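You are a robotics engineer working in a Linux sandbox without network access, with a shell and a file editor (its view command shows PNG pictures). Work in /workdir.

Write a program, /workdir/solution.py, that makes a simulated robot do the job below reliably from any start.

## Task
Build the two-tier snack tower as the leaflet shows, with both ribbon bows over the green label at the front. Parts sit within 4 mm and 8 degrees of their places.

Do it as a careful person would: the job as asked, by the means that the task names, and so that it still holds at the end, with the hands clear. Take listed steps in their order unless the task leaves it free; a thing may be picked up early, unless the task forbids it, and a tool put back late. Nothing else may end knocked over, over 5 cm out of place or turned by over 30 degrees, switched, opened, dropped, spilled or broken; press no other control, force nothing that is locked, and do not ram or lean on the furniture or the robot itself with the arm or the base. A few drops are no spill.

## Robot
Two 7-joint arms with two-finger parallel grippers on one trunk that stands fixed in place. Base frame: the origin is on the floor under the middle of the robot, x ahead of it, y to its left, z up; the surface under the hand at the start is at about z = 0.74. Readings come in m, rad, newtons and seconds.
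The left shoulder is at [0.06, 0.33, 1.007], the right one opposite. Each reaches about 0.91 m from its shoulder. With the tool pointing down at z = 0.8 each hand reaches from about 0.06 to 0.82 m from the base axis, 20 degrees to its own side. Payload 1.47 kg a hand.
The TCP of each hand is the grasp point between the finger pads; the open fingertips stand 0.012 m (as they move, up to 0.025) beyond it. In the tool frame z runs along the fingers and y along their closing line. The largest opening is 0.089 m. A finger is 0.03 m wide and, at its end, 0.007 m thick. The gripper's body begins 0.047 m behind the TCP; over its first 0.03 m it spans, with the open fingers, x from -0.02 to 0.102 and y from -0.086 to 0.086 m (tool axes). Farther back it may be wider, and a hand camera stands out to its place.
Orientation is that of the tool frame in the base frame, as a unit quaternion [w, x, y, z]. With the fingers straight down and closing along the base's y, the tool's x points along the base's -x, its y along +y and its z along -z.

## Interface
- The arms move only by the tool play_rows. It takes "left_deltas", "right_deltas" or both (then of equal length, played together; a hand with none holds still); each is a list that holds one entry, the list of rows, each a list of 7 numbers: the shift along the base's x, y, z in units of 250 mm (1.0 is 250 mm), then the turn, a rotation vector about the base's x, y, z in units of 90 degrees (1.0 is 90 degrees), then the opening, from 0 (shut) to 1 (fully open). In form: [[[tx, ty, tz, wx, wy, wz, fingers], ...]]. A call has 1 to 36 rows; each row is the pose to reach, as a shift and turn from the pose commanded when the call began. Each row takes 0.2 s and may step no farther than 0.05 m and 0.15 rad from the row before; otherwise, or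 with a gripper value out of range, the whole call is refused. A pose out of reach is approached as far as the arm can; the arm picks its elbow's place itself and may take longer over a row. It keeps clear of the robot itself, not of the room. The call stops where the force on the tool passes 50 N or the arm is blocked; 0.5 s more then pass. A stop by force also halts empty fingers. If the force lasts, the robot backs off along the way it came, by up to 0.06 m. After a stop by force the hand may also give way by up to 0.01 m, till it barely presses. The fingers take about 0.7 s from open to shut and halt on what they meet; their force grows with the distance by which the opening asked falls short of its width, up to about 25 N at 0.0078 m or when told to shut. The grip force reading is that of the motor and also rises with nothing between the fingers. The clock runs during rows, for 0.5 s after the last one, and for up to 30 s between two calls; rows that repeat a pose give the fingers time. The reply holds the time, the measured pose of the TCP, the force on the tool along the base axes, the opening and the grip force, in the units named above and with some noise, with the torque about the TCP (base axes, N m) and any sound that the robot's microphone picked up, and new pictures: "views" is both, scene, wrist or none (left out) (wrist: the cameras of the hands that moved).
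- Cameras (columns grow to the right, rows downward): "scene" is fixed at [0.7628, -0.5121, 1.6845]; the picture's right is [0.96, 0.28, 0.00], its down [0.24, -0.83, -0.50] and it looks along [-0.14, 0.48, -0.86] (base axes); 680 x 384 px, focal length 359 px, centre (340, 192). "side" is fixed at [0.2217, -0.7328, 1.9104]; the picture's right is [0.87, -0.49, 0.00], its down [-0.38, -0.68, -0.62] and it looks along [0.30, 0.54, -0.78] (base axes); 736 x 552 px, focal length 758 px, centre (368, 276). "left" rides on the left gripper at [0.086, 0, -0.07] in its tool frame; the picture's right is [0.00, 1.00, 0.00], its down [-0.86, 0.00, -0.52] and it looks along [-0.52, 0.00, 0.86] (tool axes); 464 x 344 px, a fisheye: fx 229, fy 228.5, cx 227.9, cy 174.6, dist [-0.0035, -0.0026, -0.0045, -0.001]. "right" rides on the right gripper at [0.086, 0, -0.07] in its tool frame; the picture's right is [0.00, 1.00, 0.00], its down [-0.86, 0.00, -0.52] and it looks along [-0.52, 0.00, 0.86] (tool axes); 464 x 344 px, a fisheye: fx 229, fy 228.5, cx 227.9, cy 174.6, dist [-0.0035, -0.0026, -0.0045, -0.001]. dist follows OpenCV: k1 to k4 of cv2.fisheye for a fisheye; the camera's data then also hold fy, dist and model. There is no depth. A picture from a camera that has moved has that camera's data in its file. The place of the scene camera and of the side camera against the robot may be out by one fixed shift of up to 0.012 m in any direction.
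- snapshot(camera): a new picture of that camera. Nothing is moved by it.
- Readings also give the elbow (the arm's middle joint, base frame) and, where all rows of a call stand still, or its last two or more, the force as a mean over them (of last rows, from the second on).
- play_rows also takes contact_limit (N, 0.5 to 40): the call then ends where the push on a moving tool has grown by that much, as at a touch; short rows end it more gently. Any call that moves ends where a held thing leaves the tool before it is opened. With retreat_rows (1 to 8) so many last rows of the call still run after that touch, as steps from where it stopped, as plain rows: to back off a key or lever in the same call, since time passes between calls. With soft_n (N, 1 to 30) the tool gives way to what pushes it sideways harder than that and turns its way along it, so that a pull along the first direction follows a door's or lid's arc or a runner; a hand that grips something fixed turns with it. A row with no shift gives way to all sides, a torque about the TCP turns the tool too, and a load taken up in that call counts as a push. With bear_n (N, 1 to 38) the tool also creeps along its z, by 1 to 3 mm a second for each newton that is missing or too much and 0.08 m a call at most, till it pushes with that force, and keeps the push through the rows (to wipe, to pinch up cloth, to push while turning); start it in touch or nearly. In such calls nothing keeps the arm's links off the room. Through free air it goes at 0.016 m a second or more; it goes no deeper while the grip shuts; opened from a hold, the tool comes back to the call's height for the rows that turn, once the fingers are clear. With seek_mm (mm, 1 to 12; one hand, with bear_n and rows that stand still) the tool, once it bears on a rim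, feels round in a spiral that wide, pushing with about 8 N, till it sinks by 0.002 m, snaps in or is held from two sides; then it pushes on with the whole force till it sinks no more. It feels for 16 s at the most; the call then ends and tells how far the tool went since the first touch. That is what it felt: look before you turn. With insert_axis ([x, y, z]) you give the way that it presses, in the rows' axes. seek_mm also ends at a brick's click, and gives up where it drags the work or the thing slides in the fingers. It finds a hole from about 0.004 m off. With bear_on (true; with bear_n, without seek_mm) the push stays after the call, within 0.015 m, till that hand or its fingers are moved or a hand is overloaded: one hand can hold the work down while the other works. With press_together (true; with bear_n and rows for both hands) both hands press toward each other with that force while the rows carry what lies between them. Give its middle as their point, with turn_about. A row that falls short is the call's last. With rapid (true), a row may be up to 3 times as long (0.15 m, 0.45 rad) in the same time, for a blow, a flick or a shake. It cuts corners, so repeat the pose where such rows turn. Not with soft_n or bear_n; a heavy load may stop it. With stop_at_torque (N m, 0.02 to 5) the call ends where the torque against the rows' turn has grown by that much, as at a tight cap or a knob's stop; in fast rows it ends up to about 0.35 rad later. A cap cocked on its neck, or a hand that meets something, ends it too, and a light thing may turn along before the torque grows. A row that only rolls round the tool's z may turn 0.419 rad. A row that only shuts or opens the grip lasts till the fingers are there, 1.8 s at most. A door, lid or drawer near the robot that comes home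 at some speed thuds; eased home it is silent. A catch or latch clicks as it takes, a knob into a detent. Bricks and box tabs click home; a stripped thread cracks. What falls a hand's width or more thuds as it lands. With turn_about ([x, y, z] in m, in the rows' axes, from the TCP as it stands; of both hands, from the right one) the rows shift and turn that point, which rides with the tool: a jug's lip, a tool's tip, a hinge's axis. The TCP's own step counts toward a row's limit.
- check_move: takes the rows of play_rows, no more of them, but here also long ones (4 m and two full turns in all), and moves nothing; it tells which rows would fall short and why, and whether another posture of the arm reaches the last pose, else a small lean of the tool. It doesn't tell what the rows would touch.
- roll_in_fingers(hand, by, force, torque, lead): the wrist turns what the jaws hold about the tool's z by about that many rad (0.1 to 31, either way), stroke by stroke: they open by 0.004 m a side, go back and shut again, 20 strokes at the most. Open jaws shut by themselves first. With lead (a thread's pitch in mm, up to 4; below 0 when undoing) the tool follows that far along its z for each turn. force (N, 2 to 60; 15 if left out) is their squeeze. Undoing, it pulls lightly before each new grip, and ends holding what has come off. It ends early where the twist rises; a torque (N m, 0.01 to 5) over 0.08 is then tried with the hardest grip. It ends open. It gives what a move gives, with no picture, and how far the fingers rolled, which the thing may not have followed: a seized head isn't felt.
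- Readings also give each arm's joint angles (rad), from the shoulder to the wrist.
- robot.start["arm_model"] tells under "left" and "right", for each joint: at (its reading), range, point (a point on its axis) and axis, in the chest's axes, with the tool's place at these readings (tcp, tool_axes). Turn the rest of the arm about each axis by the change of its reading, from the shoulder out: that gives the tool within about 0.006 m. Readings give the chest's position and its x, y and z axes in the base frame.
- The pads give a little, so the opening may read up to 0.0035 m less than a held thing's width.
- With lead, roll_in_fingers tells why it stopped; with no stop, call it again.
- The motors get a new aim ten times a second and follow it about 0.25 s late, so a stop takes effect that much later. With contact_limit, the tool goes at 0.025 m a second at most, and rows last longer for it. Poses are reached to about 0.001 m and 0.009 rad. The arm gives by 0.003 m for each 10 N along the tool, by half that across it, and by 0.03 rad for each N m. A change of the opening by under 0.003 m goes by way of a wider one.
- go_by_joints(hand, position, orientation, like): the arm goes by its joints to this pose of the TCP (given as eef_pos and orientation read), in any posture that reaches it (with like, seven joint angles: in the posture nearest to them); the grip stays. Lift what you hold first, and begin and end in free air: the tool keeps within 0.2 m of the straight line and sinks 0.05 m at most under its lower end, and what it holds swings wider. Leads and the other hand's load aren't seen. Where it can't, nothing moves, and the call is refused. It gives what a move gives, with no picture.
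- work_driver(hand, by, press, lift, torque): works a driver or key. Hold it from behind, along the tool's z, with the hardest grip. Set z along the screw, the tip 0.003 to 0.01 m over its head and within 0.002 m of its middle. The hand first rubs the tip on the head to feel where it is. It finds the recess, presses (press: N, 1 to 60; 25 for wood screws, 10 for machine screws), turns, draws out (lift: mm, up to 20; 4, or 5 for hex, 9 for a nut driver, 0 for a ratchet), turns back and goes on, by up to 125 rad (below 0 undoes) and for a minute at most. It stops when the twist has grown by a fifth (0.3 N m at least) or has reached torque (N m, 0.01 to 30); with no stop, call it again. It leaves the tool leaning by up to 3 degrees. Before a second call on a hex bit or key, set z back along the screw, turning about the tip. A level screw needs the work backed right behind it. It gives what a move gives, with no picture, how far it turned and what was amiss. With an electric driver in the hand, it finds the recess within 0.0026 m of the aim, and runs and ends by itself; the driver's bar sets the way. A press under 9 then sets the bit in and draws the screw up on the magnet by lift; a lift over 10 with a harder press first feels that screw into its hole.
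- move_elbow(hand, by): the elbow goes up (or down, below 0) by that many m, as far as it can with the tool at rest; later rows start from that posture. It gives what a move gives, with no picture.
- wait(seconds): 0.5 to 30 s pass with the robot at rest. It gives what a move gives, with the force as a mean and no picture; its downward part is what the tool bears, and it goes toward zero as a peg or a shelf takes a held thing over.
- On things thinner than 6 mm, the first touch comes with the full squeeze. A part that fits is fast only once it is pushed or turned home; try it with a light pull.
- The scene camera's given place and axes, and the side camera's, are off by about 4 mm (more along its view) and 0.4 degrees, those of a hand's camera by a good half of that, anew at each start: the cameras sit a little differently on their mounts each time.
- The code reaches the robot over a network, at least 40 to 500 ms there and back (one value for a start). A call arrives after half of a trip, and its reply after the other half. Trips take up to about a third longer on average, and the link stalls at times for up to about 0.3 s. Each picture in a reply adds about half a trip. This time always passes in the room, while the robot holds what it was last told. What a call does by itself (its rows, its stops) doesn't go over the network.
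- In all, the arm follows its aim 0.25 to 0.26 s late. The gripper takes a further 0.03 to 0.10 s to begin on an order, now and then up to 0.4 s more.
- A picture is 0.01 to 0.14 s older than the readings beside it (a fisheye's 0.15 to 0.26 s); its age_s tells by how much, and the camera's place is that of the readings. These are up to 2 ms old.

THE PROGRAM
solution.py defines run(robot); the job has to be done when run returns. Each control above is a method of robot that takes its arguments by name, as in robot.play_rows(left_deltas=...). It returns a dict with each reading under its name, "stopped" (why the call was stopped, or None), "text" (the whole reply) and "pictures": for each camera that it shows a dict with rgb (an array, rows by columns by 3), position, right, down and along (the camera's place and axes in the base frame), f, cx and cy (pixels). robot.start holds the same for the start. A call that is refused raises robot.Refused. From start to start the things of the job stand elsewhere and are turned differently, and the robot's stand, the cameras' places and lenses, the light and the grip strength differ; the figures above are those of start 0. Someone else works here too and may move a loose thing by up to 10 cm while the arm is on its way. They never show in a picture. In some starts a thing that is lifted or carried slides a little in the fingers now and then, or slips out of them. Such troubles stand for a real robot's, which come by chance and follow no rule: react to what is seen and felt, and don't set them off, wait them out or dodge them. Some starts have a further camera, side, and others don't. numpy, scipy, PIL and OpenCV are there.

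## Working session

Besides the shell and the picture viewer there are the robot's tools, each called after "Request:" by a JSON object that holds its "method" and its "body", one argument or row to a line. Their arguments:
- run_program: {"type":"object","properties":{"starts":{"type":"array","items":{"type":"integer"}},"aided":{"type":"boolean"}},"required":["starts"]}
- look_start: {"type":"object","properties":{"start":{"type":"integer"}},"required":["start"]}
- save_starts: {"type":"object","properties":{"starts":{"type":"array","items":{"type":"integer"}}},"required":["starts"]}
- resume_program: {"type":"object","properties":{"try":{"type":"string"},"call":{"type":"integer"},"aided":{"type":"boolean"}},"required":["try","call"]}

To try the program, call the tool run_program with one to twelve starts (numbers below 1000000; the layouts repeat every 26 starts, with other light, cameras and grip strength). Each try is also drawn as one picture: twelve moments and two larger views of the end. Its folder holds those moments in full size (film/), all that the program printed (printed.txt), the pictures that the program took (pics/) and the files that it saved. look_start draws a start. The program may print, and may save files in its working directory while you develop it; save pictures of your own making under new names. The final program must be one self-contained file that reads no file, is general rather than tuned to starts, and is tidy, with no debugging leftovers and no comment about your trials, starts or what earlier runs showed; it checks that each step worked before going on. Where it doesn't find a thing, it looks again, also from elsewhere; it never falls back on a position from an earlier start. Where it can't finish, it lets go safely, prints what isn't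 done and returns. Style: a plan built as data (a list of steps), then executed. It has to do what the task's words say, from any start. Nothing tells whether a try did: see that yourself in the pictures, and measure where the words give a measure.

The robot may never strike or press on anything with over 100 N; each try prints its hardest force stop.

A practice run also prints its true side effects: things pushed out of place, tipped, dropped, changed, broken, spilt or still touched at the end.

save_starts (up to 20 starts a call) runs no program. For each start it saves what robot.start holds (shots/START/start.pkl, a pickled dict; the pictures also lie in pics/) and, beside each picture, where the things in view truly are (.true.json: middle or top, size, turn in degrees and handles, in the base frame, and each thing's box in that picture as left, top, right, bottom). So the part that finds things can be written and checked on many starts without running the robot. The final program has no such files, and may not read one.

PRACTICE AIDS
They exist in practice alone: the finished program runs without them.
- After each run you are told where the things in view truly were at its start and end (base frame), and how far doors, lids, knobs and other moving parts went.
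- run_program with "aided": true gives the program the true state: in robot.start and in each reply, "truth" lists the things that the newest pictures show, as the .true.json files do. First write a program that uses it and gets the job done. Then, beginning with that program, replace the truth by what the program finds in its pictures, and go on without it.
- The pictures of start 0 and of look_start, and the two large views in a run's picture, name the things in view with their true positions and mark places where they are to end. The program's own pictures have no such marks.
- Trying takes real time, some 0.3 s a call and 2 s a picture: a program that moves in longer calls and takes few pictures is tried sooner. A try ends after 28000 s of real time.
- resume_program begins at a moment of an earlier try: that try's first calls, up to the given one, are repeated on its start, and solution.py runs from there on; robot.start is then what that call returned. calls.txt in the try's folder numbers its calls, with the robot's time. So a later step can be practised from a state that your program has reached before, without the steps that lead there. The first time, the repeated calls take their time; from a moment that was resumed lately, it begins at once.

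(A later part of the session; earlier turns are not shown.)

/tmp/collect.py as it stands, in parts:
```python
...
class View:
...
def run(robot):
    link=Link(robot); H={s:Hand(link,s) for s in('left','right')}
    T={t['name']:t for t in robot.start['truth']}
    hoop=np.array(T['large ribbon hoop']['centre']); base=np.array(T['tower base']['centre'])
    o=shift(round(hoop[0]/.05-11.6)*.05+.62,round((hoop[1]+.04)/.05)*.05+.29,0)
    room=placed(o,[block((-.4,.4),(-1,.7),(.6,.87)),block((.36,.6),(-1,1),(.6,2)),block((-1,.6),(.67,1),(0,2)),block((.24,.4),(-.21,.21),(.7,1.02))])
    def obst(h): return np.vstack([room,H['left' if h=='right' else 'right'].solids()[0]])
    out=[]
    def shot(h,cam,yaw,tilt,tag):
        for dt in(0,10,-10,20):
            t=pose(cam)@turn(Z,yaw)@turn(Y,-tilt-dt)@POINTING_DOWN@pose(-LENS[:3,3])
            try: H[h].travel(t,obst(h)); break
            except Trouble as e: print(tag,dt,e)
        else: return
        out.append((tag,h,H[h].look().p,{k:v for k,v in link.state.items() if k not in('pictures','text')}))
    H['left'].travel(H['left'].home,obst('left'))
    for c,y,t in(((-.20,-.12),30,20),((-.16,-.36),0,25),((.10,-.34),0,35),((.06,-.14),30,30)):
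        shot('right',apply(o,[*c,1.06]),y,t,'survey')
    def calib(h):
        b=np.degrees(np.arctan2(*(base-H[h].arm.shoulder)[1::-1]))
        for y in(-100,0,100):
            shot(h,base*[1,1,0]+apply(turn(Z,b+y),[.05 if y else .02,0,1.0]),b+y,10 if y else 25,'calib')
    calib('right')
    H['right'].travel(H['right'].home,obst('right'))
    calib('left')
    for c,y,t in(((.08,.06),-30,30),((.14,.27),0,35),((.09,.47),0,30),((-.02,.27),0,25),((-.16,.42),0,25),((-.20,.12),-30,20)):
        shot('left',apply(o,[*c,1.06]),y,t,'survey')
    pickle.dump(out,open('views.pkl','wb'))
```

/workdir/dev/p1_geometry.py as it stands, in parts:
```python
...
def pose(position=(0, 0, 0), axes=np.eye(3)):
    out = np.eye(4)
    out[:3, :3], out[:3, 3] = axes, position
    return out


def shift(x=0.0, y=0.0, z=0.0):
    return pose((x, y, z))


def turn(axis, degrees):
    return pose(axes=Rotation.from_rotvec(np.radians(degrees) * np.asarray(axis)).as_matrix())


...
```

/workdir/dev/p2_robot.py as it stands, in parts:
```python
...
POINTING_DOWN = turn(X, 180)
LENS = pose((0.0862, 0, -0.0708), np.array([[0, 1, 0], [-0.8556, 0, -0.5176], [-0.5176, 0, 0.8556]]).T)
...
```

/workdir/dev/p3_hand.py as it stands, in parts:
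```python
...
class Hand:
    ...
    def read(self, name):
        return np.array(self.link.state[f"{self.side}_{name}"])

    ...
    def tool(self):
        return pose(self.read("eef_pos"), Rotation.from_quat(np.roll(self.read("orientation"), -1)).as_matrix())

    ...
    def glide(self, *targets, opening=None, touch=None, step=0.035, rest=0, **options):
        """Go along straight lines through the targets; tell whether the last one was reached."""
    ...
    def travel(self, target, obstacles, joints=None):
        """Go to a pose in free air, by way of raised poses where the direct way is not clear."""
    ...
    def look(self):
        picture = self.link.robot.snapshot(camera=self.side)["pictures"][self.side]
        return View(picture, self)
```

View /tmp/a.png

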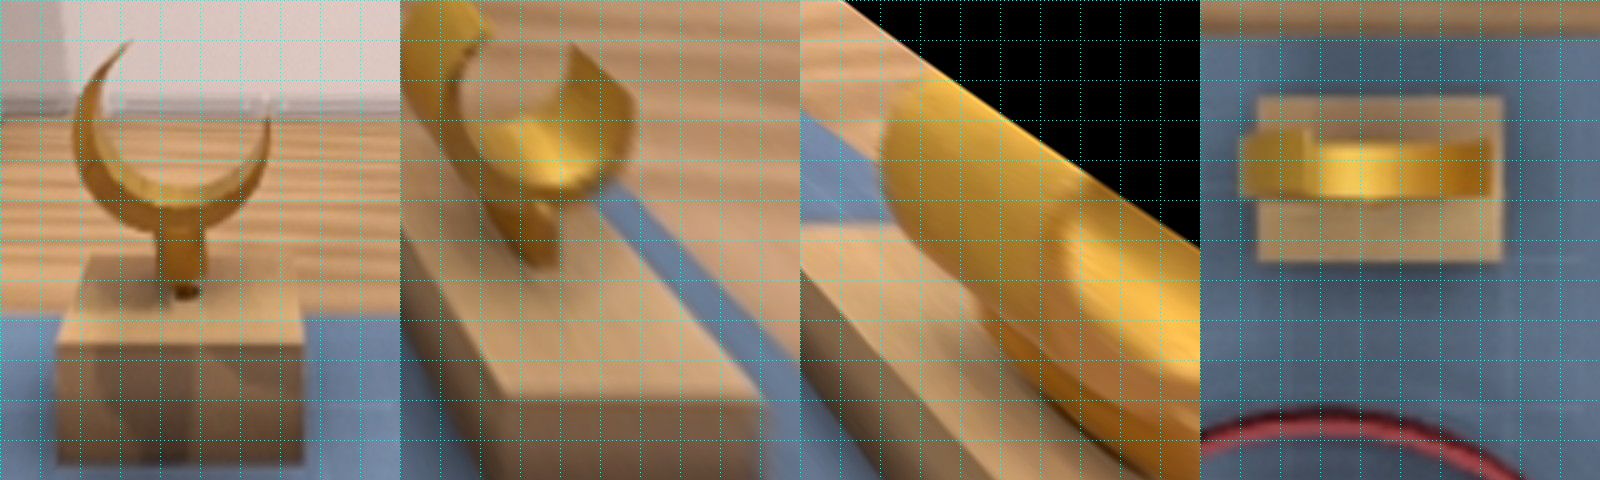

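```bash
cd /workdir/dev
python3 - <<'E'
s=open('/tmp/collect.py').read()
s=s.replace("((-.20,-.12),30,20),((-.16,-.36),0,25)","((-.17,-.12),0,35),((-.13,-.36),20,35)").replace("((-.16,.42),0,25),((-.20,.12),-30,20)","((-.12,.44),0,35),((-.17,.16),0,35)")
s=s.replace("    for c,y,t in(((-.17,-.12)","    if abs(base[0]-.564)<.002 and abs(base[1]-.008)<.002: return test(link,H,T,obst)\n    for c,y,t in(((-.17,-.12)")
s+='''
def test(link,H,T,obst):
    np.set_printoptions(precision=4,suppress=True)
    r,l=H['right'],H['left']; base=np.array(T['tower base']['centre'])
    def rep(t): print(t,r.tool[:3,3],r.width,r.read('force'),link.state['stopped'] and link.state['stopped'][:50],[x for x in link.state['text'].split('\\n') if 'sound' in x or 'heard' in x])
    def snap(h,n): pickle.dump((h.look().p,r.tool),open(n+'.pkl','wb'))
    ob=lambda h: obst(h)[1:]
    up=lambda t,d: shift(z=d)@t
    def show(n,dz,yaws,base_t=pose((.42,-.1,1.05))@POINTING_DOWN):
        r.travel(base_t,ob('right'))
        for k,(yaw,cz) in enumerate(yaws):
            r.travel(base_t@turn(Z,yaw),ob('right'))
            t=pose((.42,.07,1.05-dz+cz))@turn(Z,-90)@turn(Y,-121+(25 if cz>.03 else -15 if cz<-.03 else 0))@POINTING_DOWN@pose(-LENS[:3,3])
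            t=shift(y=.04)@t
            l.travel(t,ob('left')[:3]); snap(l,f'{n}{k}')
        l.travel(l.home,ob('left')[:3])
    # column
    c=T['card column']; g=pose(c['centre'])@turn(Z,c['yaw'])@shift(z=.042)@POINTING_DOWN
    r.travel(up(g,.07),ob('right')); r.glide(opening=.058); snap(r,'colA'); r.glide(g,step=.015,rest=2); r.glide(opening=0); rep('col'); r.glide(up(g,.08)); snap(r,'colB')
    p=pose((base[0],base[1],.781+.089))@POINTING_DOWN
    r.travel(up(p,.04),ob('right')); r.glide(up(p,.004),step=.01,rest=2); r.glide(); rep('over'); snap(r,'colC'); r.glide(up(p,-.04),touch=4); rep('in'); r.glide(opening=.055); r.glide(up(p,.06))
    # knot
    h=np.array(T['large ribbon hoop']['centre'])+[.0095,0,0]
    g=pose((h[0]-.103,h[1],.749+.003+.024))@POINTING_DOWN
    r.travel(up(g,.06),ob('right')); r.glide(opening=.024); r.glide(up(g,.03),rest=2); r.glide(g,touch=3); rep('knot'); snap(r,'knotA'); r.glide(opening=0); rep('knot shut'); g=r.aim; r.glide(up(g,.08)); snap(r,'knotB')
    show('hoop',.02,[(0,0),(60,0.)])
    r.travel(up(g,.08),ob('right')); r.glide(up(g,.015),rest=2); r.glide(up(g,-.004),touch=3); rep('hoop down'); r.glide(opening=.024); r.glide(up(g,.08))
    # tier
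    t=np.array(T['upper tier']['centre']); g=pose((t[0],t[1],.841))@POINTING_DOWN
    r.travel(up(g,.06),ob('right')); r.glide(opening=.045); r.glide(g,step=.015,rest=2); r.glide(opening=0); rep('tier'); r.glide(up(g,.1))
    show('tier',.08,[(0,0),(0,-.05)])
    p=pose((base[0],base[1],.855+.092))@POINTING_DOWN
    r.travel(up(p,.03),ob('right')); r.glide(up(p,.004),step=.01,rest=2); r.glide(); snap(r,'tierC'); r.glide(up(p,-.04),touch=4); rep('tier on'); r.glide(opening=.045); r.glide(up(p,.05)); snap(r,'tierD')
    # topper
    g=pose((.724,-.3545,.816))@turn(Z,-90)@POINTING_DOWN
    r.travel(up(g,.08),ob('right')); r.glide(opening=.035); snap(r,'topA'); r.glide(g,touch=3); rep('top'); r.glide(opening=0); rep('top shut'); snap(r,'topB'); r.glide(up(r.aim,.1)); snap(r,'topC')
    show('top',.02,[(0,0),(80,0)])
    print([ (t['name'],t['centre'],t['yaw'],t['tilt'],t['foot_top_z']) for t in link.robot.snapshot(camera='side')['truth'] if t['name'][:3] in('car','upp','lar','sma','cre','tow')])
'''
open('/tmp/collect.py','w').write(s)
E
cat p1_geometry.py p2_robot.py p3_hand.py /tmp/collect.py > ../solution.py
```

```text
(no output)
```

Request:
{"method": "run_program", "body": {
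  "starts": [0,3,5,9,13,14,16,23],
  "aided": true
}}

```text
start 0: the program crashed; ended at 35 s after 28 calls; force stops 0; side effects: none; picture: runs/008_start0/film.png
truly, at the start (base frame, m): tower base middle [0.564, 0.008, 0.765], turned -90.0 degrees; pandan wafer pack middle [0.772, 0.279, 0.795], turned -174.0 degrees; chocolate wafer pack middle [0.459, 0.226, 0.795], turned -43.0 degrees; pandan wafer pack middle [0.539, 0.165, 0.795], turned -174.0 degrees; chocolate wafer pack middle [0.729, 0.337, 0.795], turned -132.0 degrees; pandan wafer pack middle [0.75, -0.05, 0.795], turned -63.0 degrees; chocolate wafer pack middle [0.601, 0.326, 0.795], turned 176.0 degrees; pandan wafer pack middle [0.488, 0.314, 0.795], turned 128.0 degrees; chocolate wafer pack middle [0.844, 0.248, 0.786], turned 34.0 degrees; toffee bar middle [0.571, 0.268, 0.784], turned 11.0 degrees; toffee bar middle [0.411, 0.42, 0.775], turned -76.0 degrees; toffee bar middle [0.334, 0.076, 0.775], turned 148.0 degrees; toffee bar middle [0.665, 0.161, 0.784], turned 156.0 degrees; card column middle [0.504, -0.159, 0.796], turned 47.0 degrees; upper tier middle [0.69, -0.2, 0.799], turned -90.0 degrees; large ribbon hoop middle [0.58, -0.34, 0.762], turned -90.0 degrees
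truly, at the end (base frame, m): tower base middle [0.564, 0.008, 0.765], turned -90.0 degrees; pandan wafer pack middle [0.772, 0.279, 0.795], turned -174.0 degrees; chocolate wafer pack middle [0.459, 0.226, 0.795], turned -43.0 degrees; pandan wafer pack middle [0.539, 0.165, 0.795], turned -174.0 degrees; chocolate wafer pack middle [0.729, 0.337, 0.795], turned -131.0 degrees; pandan wafer pack middle [0.75, -0.05, 0.795], turned -63.0 degrees; chocolate wafer pack middle [0.601, 0.326, 0.795], turned 176.0 degrees; pandan wafer pack middle [0.488, 0.314, 0.795], turned 128.0 degrees; chocolate wafer pack middle [0.844, 0.248, 0.786], turned 34.0 degrees; toffee bar middle [0.571, 0.268, 0.784], turned 11.0 degrees; toffee bar middle [0.411, 0.42, 0.775], turned -76.0 degrees; toffee bar middle [0.334, 0.076, 0.775], turned 148.0 degrees; toffee bar middle [0.665, 0.161, 0.784], turned 156.0 degrees; card column middle [0.564, 0.007, 0.81], turned 0.0 degrees; upper tier middle [0.69, -0.2, 0.799], turned -90.0 degrees; large ribbon hoop middle [0.581, -0.34, 0.762], turned -90.0 degrees
col [ 0.5033 -0.1588  0.8383] 0.04 [-0.5  0.5  0.5] None []
over [0.5636 0.0079 0.8742] 0.04 [ 0.3  0.2 -1.5] None []
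in [0.5632 0.0078 0.8521] 0.04 [-0.7  0.3  0.6] stopped in row 2 (right hand): the force on the to []
knot [ 0.4879 -0.3395  0.7976] 0.0241 [0.2 0.4 2.3] stopped in row 1 (right hand): the force on the to []
knot shut [ 0.4878 -0.3395  0.7975] 0.0 [-0.1 -0.3  0. ] None []
Traceback (most recent call last):
  File "solution.py", line 403, in run
    if abs(base[0]-.564)<.002 and abs(base[1]-.008)<.002: return test(link,H,T,obst)
                                                                 ~~~~^^^^^^^^^^^^^^^
  File "solution.py", line 441, in test
    show('hoop',.02,[(0,0),(60,0.)])
    ~~~~^^^^^^^^^^^^^^^^^^^^^^^^^^^^
  File "solution.py", line 430, in show
    l.travel(t,ob('left')[:3]); snap(l,f'{n}{k}')
    ~~~~~~~~^^^^^^^^^^^^^^^^^^
  File "solution.py", line 377, in travel
    raise Trouble(f"the {self.side} arm found no free way")
<run_path>.Trouble: the left arm found no free way

start 3: the program ran to its end; ended at 54 s after 38 calls; force stops 0; side effects: none; picture: runs/008_start3/film.png
truly, at the start (base frame, m): tower base middle [0.591, -0.05, 0.765], turned -90.0 degrees; pandan wafer pack middle [0.852, 0.185, 0.759], turned -94.0 degrees; chocolate wafer pack middle [0.836, 0.262, 0.759], turned 161.0 degrees; pandan wafer pack middle [0.643, 0.204, 0.795], turned 47.0 degrees; chocolate wafer pack middle [0.779, 0.449, 0.759], turned 170.0 degrees; pandan wafer pack middle [0.748, -0.05, 0.795], turned -112.0 degrees; chocolate wafer pack middle [0.383, 0.24, 0.759], turned -92.0 degrees; pandan wafer pack middle [0.611, 0.283, 0.795], turned 82.0 degrees; chocolate wafer pack middle [0.693, 0.206, 0.795], turned 73.0 degrees; toffee bar middle [0.51, 0.105, 0.784], turned 175.0 degrees; toffee bar middle [0.592, 0.192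, 0.784], turned 27.0 degrees; toffee bar middle [0.531, 0.264, 0.784], turned -162.0 degrees; toffee bar middle [0.455, 0.009, 0.784], turned 56.0 degrees; card column middle [0.491, -0.23, 0.796], turned -5.0 degrees; upper tier middle [0.687, -0.239, 0.799], turned -90.0 degrees; large ribbon hoop middle [0.577, -0.38, 0.762], turned -90.0 degrees
truly, at the end (base frame, m): tower base middle [0.591, -0.05, 0.765], turned -90.0 degrees; pandan wafer pack middle [0.852, 0.185, 0.759], turned -94.0 degrees; chocolate wafer pack middle [0.836, 0.262, 0.759], turned 161.0 degrees; pandan wafer pack middle [0.643, 0.204, 0.795], turned 47.0 degrees; chocolate wafer pack middle [0.779, 0.449, 0.759], turned 170.0 degrees; pandan wafer pack middle [0.748, -0.05, 0.795], turned -112.0 degrees; chocolate wafer pack middle [0.383, 0.24, 0.759], turned -92.0 degrees; pandan wafer pack middle [0.611, 0.283, 0.795], turned 82.0 degrees; chocolate wafer pack middle [0.693, 0.206, 0.795], turned 73.0 degrees; toffee bar middle [0.51, 0.105, 0.784], turned 175.0 degrees; toffee bar middle [0.592, 0.192, 0.784], turned 27.0 degrees; toffee bar middle [0.531, 0.264, 0.784], turned -162.0 degrees; toffee bar middle [0.455, 0.009, 0.784], turned 56.0 degrees; card column middle [0.491, -0.23, 0.796], turned -5.0 degrees; upper tier middle [0.687, -0.239, 0.799], turned -90.0 degrees; large ribbon hoop middle [0.577, -0.38, 0.762], turned -90.0 degrees

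start 5: the program ran to its end; ended at 57 s after 38 calls; force stops 0; side effects: none; picture: runs/008_start5/film.png
truly, at the start (base frame, m): tower base middle [0.475, 0.078, 0.765], turned 66.0 degrees; pandan wafer pack middle [0.836, 0.323, 0.751], turned -86.0 degrees; chocolate wafer pack middle [0.566, 0.539, 0.786], turned 89.0 degrees; pandan wafer pack middle [0.645, 0.407, 0.795], turned -50.0 degrees; chocolate wafer pack middle [0.617, 0.53, 0.786], turned -80.0 degrees; pandan wafer pack middle [0.647, 0.343, 0.795], turned 76.0 degrees; chocolate wafer pack middle [0.487, 0.277, 0.795], turned -96.0 degrees; pandan wafer pack middle [0.595, 0.396, 0.795], turned 107.0 degrees; chocolate wafer pack middle [0.799, 0.399, 0.786], turned 60.0 degrees; toffee bar middle [0.67, 0.188, 0.784], turned -34.0 degrees; toffee bar middle [0.667, 0.539, 0.775], turned -106.0 degrees; toffee bar middle [0.754, 0.117, 0.784], turned 119.0 degrees; toffee bar middle [0.493, 0.34, 0.784], turned -98.0 degrees; card column middle [0.468, -0.135, 0.796], turned 135.0 degrees; upper tier middle [0.69, -0.15, 0.799], turned -90.0 degrees; large ribbon hoop middle [0.581, -0.29, 0.762], turned -90.0 degrees
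truly, at the end (base frame, m): tower base middle [0.475, 0.078, 0.765], turned 66.0 degrees; pandan wafer pack middle [0.836, 0.323, 0.751], turned -86.0 degrees; chocolate wafer pack middle [0.566, 0.539, 0.786], turned 89.0 degrees; pandan wafer pack middle [0.645, 0.407, 0.795], turned -50.0 degrees; chocolate wafer pack middle [0.617, 0.53, 0.786], turned -80.0 degrees; pandan wafer pack middle [0.647, 0.343, 0.795], turned 76.0 degrees; chocolate wafer pack middle [0.487, 0.277, 0.795], turned -96.0 degrees; pandan wafer pack middle [0.595, 0.396, 0.795], turned 107.0 degrees; chocolate wafer pack middle [0.799, 0.399, 0.786], turned 60.0 degrees; toffee bar middle [0.67, 0.188, 0.784], turned -34.0 degrees; toffee bar middle [0.667, 0.539, 0.775], turned -106.0 degrees; toffee bar middle [0.754, 0.117, 0.784], turned 119.0 degrees; toffee bar middle [0.493, 0.34, 0.784], turned -98.0 degrees; card column middle [0.468, -0.135, 0.796], turned 135.0 degrees; upper tier middle [0.69, -0.15, 0.799], turned -90.0 degrees; large ribbon hoop middle [0.581, -0.29, 0.762], turned -90.0 degrees

start 9: the program ran to its end; ended at 61 s after 38 calls; force stops 0; side effects: none; picture: runs/008_start9/film.png
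truly, at the start (base frame, m): tower base middle [0.595, 0.04, 0.765], turned -90.0 degrees; pandan wafer pack middle [0.538, 0.26, 0.795], turned -139.0 degrees; chocolate wafer pack middle [0.877, 0.306, 0.786], turned -143.0 degrees; pandan wafer pack middle [0.702, 0.413, 0.795], turned -29.0 degrees; chocolate wafer pack middle [0.649, 0.343, 0.795], turned -107.0 degrees; pandan wafer pack middle [0.467, 0.276, 0.795], turned -96.0 degrees; chocolate wafer pack middle [0.8, 0.457, 0.786], turned 83.0 degrees; pandan wafer pack middle [0.397, -0.072, 0.751], turned 92.0 degrees; chocolate wafer pack middle [0.724, 0.278, 0.795], turned -73.0 degrees; toffee bar middle [0.646, 0.26, 0.784], turned -129.0 degrees; toffee bar middle [0.618, 0.446, 0.784], turned -10.0 degrees; toffee bar middle [0.697, 0.503, 0.775], turned 14.0 degrees; toffee bar middle [0.747, 0.194, 0.784], turned 173.0 degrees; card column middle [0.385, 0.213, 0.76], turned 75.0 degrees; upper tier middle [0.69, -0.15, 0.799], turned -90.0 degrees; large ribbon hoop middle [0.581, -0.29, 0.762], turned -90.0 degrees
truly, at the end (base frame, m): tower base middle [0.595, 0.04, 0.765], turned -90.0 degrees; pandan wafer pack middle [0.538, 0.26, 0.795], turned -139.0 degrees; chocolate wafer pack middle [0.877, 0.306, 0.786], turned -143.0 degrees; pandan wafer pack middle [0.702, 0.413, 0.795], turned -29.0 degrees; chocolate wafer pack middle [0.649, 0.343, 0.795], turned -107.0 degrees; pandan wafer pack middle [0.467, 0.276, 0.795], turned -96.0 degrees; chocolate wafer pack middle [0.8, 0.457, 0.786], turned 83.0 degrees; pandan wafer pack middle [0.397, -0.072, 0.751], turned 92.0 degrees; chocolate wafer pack middle [0.724, 0.278, 0.795], turned -73.0 degrees; toffee bar middle [0.646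, 0.26, 0.784], turned -129.0 degrees; toffee bar middle [0.618, 0.446, 0.784], turned -10.0 degrees; toffee bar middle [0.697, 0.503, 0.775], turned 14.0 degrees; toffee bar middle [0.747, 0.194, 0.784], turned 173.0 degrees; card column middle [0.385, 0.213, 0.76], turned 75.0 degrees; upper tier middle [0.69, -0.15, 0.799], turned -90.0 degrees; large ribbon hoop middle [0.581, -0.29, 0.762], turned -90.0 degrees

start 13: the program ran to its end; ended at 57 s after 38 calls; force stops 0; side effects: none; picture: runs/008_start13/film.png
truly, at the start (base frame, m): tower base middle [0.595, -0.01, 0.765], turned -90.0 degrees; pandan wafer pack middle [0.845, 0.414, 0.759], turned 19.0 degrees; chocolate wafer pack middle [0.747, 0.47, 0.786], turned 50.0 degrees; pandan wafer pack middle [0.752, 0.08, 0.795], turned -73.0 degrees; chocolate wafer pack middle [0.466, 0.211, 0.795], turned -24.0 degrees; pandan wafer pack middle [0.391, 0.286, 0.751], turned -97.0 degrees; chocolate wafer pack middle [0.707, 0.3, 0.795], turned -4.0 degrees; pandan wafer pack middle [0.616, 0.482, 0.751], turned 179.0 degrees; chocolate wafer pack middle [0.505, 0.145, 0.795], turned -136.0 degrees; toffee bar middle [0.723, 0.211, 0.784], turned -152.0 degrees; toffee bar middle [0.521, 0.366, 0.784], turned -66.0 degrees; toffee bar middle [0.611, 0.181, 0.784], turned 81.0 degrees; toffee bar middle [0.404, 0.027, 0.756], turned -168.0 degrees; card column middle [0.511, -0.205, 0.796], turned -54.0 degrees; upper tier middle [0.69, -0.2, 0.799], turned -90.0 degrees; large ribbon hoop middle [0.581, -0.34, 0.762], turned -90.0 degrees
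truly, at the end (base frame, m): tower base middle [0.595, -0.01, 0.765], turned -90.0 degrees; pandan wafer pack middle [0.845, 0.414, 0.759], turned 19.0 degrees; chocolate wafer pack middle [0.747, 0.47, 0.786], turned 50.0 degrees; pandan wafer pack middle [0.752, 0.08, 0.795], turned -73.0 degrees; chocolate wafer pack middle [0.466, 0.211, 0.795], turned -24.0 degrees; pandan wafer pack middle [0.391, 0.286, 0.751], turned -97.0 degrees; chocolate wafer pack middle [0.707, 0.3, 0.795], turned -4.0 degrees; pandan wafer pack middle [0.616, 0.482, 0.751], turned 179.0 degrees; chocolate wafer pack middle [0.505, 0.145, 0.795], turned -136.0 degrees; toffee bar middle [0.723, 0.211, 0.784], turned -152.0 degrees; toffee bar middle [0.521, 0.366, 0.784], turned -66.0 degrees; toffee bar middle [0.611, 0.181, 0.784], turned 81.0 degrees; toffee bar middle [0.404, 0.027, 0.756], turned -168.0 degrees; card column middle [0.511, -0.205, 0.796], turned -54.0 degrees; upper tier middle [0.69, -0.2, 0.799], turned -90.0 degrees; large ribbon hoop middle [0.581, -0.34, 0.762], turned -90.0 degrees

start 14: the program ran to its end; ended at 60 s after 38 calls; force stops 0; side effects: none; picture: runs/008_start14/film.png
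truly, at the start (base frame, m): tower base middle [0.595, 0.04, 0.765], turned -90.0 degrees; pandan wafer pack middle [0.66, 0.193, 0.795], turned 70.0 degrees; chocolate wafer pack middle [0.685, 0.512, 0.786], turned -93.0 degrees; pandan wafer pack middle [0.524, 0.354, 0.795], turned 128.0 degrees; chocolate wafer pack middle [0.519, 0.522, 0.786], turned 55.0 degrees; pandan wafer pack middle [0.463, 0.428, 0.795], turned 22.0 degrees; chocolate wafer pack middle [0.701, 0.412, 0.795], turned -66.0 degrees; pandan wafer pack middle [0.375, 0.076, 0.751], turned 100.0 degrees; chocolate wafer pack middle [0.743, 0.042, 0.795], turned 115.0 degrees; toffee bar middle [0.522, 0.44, 0.784], turned -49.0 degrees; toffee bar middle [0.471, 0.261, 0.784], turned 123.0 degrees; toffee bar middle [0.823, 0.389, 0.748], turned 92.0 degrees; toffee bar middle [0.643, 0.339, 0.784], turned 149.0 degrees; card column middle [0.416, 0.006, 0.787], turned -95.0 degrees; upper tier middle [0.69, -0.15, 0.799], turned -90.0 degrees; large ribbon hoop middle [0.581, -0.29, 0.762], turned -90.0 degrees
truly, at the end (base frame, m): tower base middle [0.595, 0.04, 0.765], turned -90.0 degrees; pandan wafer pack middle [0.66, 0.193, 0.795], turned 70.0 degrees; chocolate wafer pack middle [0.685, 0.512, 0.786], turned -93.0 degrees; pandan wafer pack middle [0.524, 0.354, 0.795], turned 128.0 degrees; chocolate wafer pack middle [0.519, 0.522, 0.786], turned 55.0 degrees; pandan wafer pack middle [0.463, 0.428, 0.795], turned 22.0 degrees; chocolate wafer pack middle [0.701, 0.412, 0.795], turned -66.0 degrees; pandan wafer pack middle [0.375, 0.076, 0.751], turned 100.0 degrees; chocolate wafer pack middle [0.743, 0.042, 0.795], turned 115.0 degrees; toffee bar middle [0.522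, 0.44, 0.784], turned -49.0 degrees; toffee bar middle [0.471, 0.261, 0.784], turned 123.0 degrees; toffee bar middle [0.823, 0.389, 0.748], turned 92.0 degrees; toffee bar middle [0.643, 0.339, 0.784], turned 149.0 degrees; card column middle [0.416, 0.006, 0.787], turned -95.0 degrees; upper tier middle [0.69, -0.15, 0.799], turned -90.0 degrees; large ribbon hoop middle [0.581, -0.29, 0.762], turned -90.0 degrees

start 16: the program ran to its end; ended at 55 s after 38 calls; force stops 0; side effects: none; picture: runs/008_start16/film.png
truly, at the start (base frame, m): tower base middle [0.595, -0.06, 0.765], turned -90.0 degrees; pandan wafer pack middle [0.747, 0.333, 0.795], turned -140.0 degrees; chocolate wafer pack middle [0.567, 0.35, 0.795], turned -169.0 degrees; pandan wafer pack middle [0.867, 0.165, 0.786], turned -138.0 degrees; chocolate wafer pack middle [0.482, 0.142, 0.795], turned -177.0 degrees; pandan wafer pack middle [0.397, 0.034, 0.751], turned -88.0 degrees; chocolate wafer pack middle [0.595, 0.088, 0.795], turned 128.0 degrees; pandan wafer pack middle [0.681, 0.26, 0.795], turned -33.0 degrees; chocolate wafer pack middle [0.721, 0.147, 0.795], turned -18.0 degrees; toffee bar middle [0.772, 0.256, 0.784], turned 72.0 degrees; toffee bar middle [0.685, 0.408, 0.775], turned 75.0 degrees; toffee bar middle [0.491, 0.188, 0.784], turned 101.0 degrees; toffee bar middle [0.63, 0.423, 0.775], turned -128.0 degrees; card column middle [0.381, -0.187, 0.76], turned 14.0 degrees; upper tier middle [0.69, -0.25, 0.799], turned -90.0 degrees; large ribbon hoop middle [0.581, -0.39, 0.762], turned -90.0 degrees
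truly, at the end (base frame, m): tower base middle [0.595, -0.06, 0.765], turned -90.0 degrees; pandan wafer pack middle [0.747, 0.333, 0.795], turned -140.0 degrees; chocolate wafer pack middle [0.567, 0.35, 0.795], turned -169.0 degrees; pandan wafer pack middle [0.867, 0.165, 0.786], turned -138.0 degrees; chocolate wafer pack middle [0.482, 0.142, 0.795], turned -177.0 degrees; pandan wafer pack middle [0.397, 0.034, 0.751], turned -88.0 degrees; chocolate wafer pack middle [0.595, 0.088, 0.795], turned 128.0 degrees; pandan wafer pack middle [0.681, 0.26, 0.795], turned -33.0 degrees; chocolate wafer pack middle [0.721, 0.147, 0.795], turned -18.0 degrees; toffee bar middle [0.772, 0.256, 0.784], turned 72.0 degrees; toffee bar middle [0.685, 0.408, 0.775], turned 75.0 degrees; toffee bar middle [0.491, 0.188, 0.784], turned 101.0 degrees; toffee bar middle [0.63, 0.423, 0.775], turned -128.0 degrees; card column middle [0.381, -0.187, 0.76], turned 14.0 degrees; upper tier middle [0.69, -0.25, 0.799], turned -90.0 degrees; large ribbon hoop middle [0.581, -0.39, 0.762], turned -90.0 degrees

start 23: the program ran to its end; ended at 58 s after 38 calls; force stops 0; side effects: none; picture: runs/008_start23/film.png
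truly, at the start (base frame, m): tower base middle [0.565, 0.001, 0.765], turned -83.0 degrees; pandan wafer pack middle [0.819, 0.37, 0.795], turned -102.0 degrees; chocolate wafer pack middle [0.854, 0.25, 0.786], turned -84.0 degrees; pandan wafer pack middle [0.512, 0.274, 0.795], turned -80.0 degrees; chocolate wafer pack middle [0.737, 0.122, 0.795], turned -72.0 degrees; pandan wafer pack middle [0.941, 0.31, 0.786], turned -82.0 degrees; chocolate wafer pack middle [0.544, 0.178, 0.795], turned 97.0 degrees; pandan wafer pack middle [0.687, 0.437, 0.786], turned 22.0 degrees; chocolate wafer pack middle [0.65, 0.273, 0.795], turned -93.0 degrees; toffee bar middle [0.473, 0.449, 0.775], turned 168.0 degrees; toffee bar middle [0.568, 0.309, 0.784], turned 55.0 degrees; toffee bar middle [0.615, 0.365, 0.784], turned -25.0 degrees; toffee bar middle [0.649, 0.151, 0.784], turned 3.0 degrees; card column middle [0.626, -0.202, 0.796], turned -25.0 degrees; upper tier middle [0.74, -0.2, 0.799], turned -90.0 degrees; large ribbon hoop middle [0.63, -0.34, 0.762], turned -90.0 degrees
truly, at the end (base frame, m): tower base middle [0.565, 0.001, 0.765], turned -83.0 degrees; pandan wafer pack middle [0.819, 0.37, 0.795], turned -102.0 degrees; chocolate wafer pack middle [0.854, 0.25, 0.786], turned -84.0 degrees; pandan wafer pack middle [0.512, 0.274, 0.795], turned -80.0 degrees; chocolate wafer pack middle [0.737, 0.122, 0.795], turned -72.0 degrees; pandan wafer pack middle [0.941, 0.31, 0.786], turned -82.0 degrees; chocolate wafer pack middle [0.544, 0.178, 0.795], turned 97.0 degrees; pandan wafer pack middle [0.687, 0.437, 0.786], turned 22.0 degrees; chocolate wafer pack middle [0.65, 0.273, 0.795], turned -93.0 degrees; toffee bar middle [0.473,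 0.449, 0.775], turned 168.0 degrees; toffee bar middle [0.568, 0.309, 0.784], turned 55.0 degrees; toffee bar middle [0.615, 0.365, 0.784], turned -25.0 degrees; toffee bar middle [0.649, 0.151, 0.784], turned 3.0 degrees; card column middle [0.626, -0.202, 0.796], turned -25.0 degrees; upper tier middle [0.74, -0.2, 0.799], turned -90.0 degrees; large ribbon hoop middle [0.63, -0.34, 0.762], turned -90.0 degrees
```

```bash
cd /workdir; ls; ls dev runs
```

```text
dev
pics
runs
shots
solution.py
start0
dev:
base.py
camlib.py
p1_geometry.py
p2_robot.py
p3_hand.py

runs:
003_start19
004_start0
005_start1
006_start0
006_start19
006_start24
007_start22
007_start4
008_start0
008_start13
008_start14
008_start16
008_start23
008_start3
008_start5
008_start9
```

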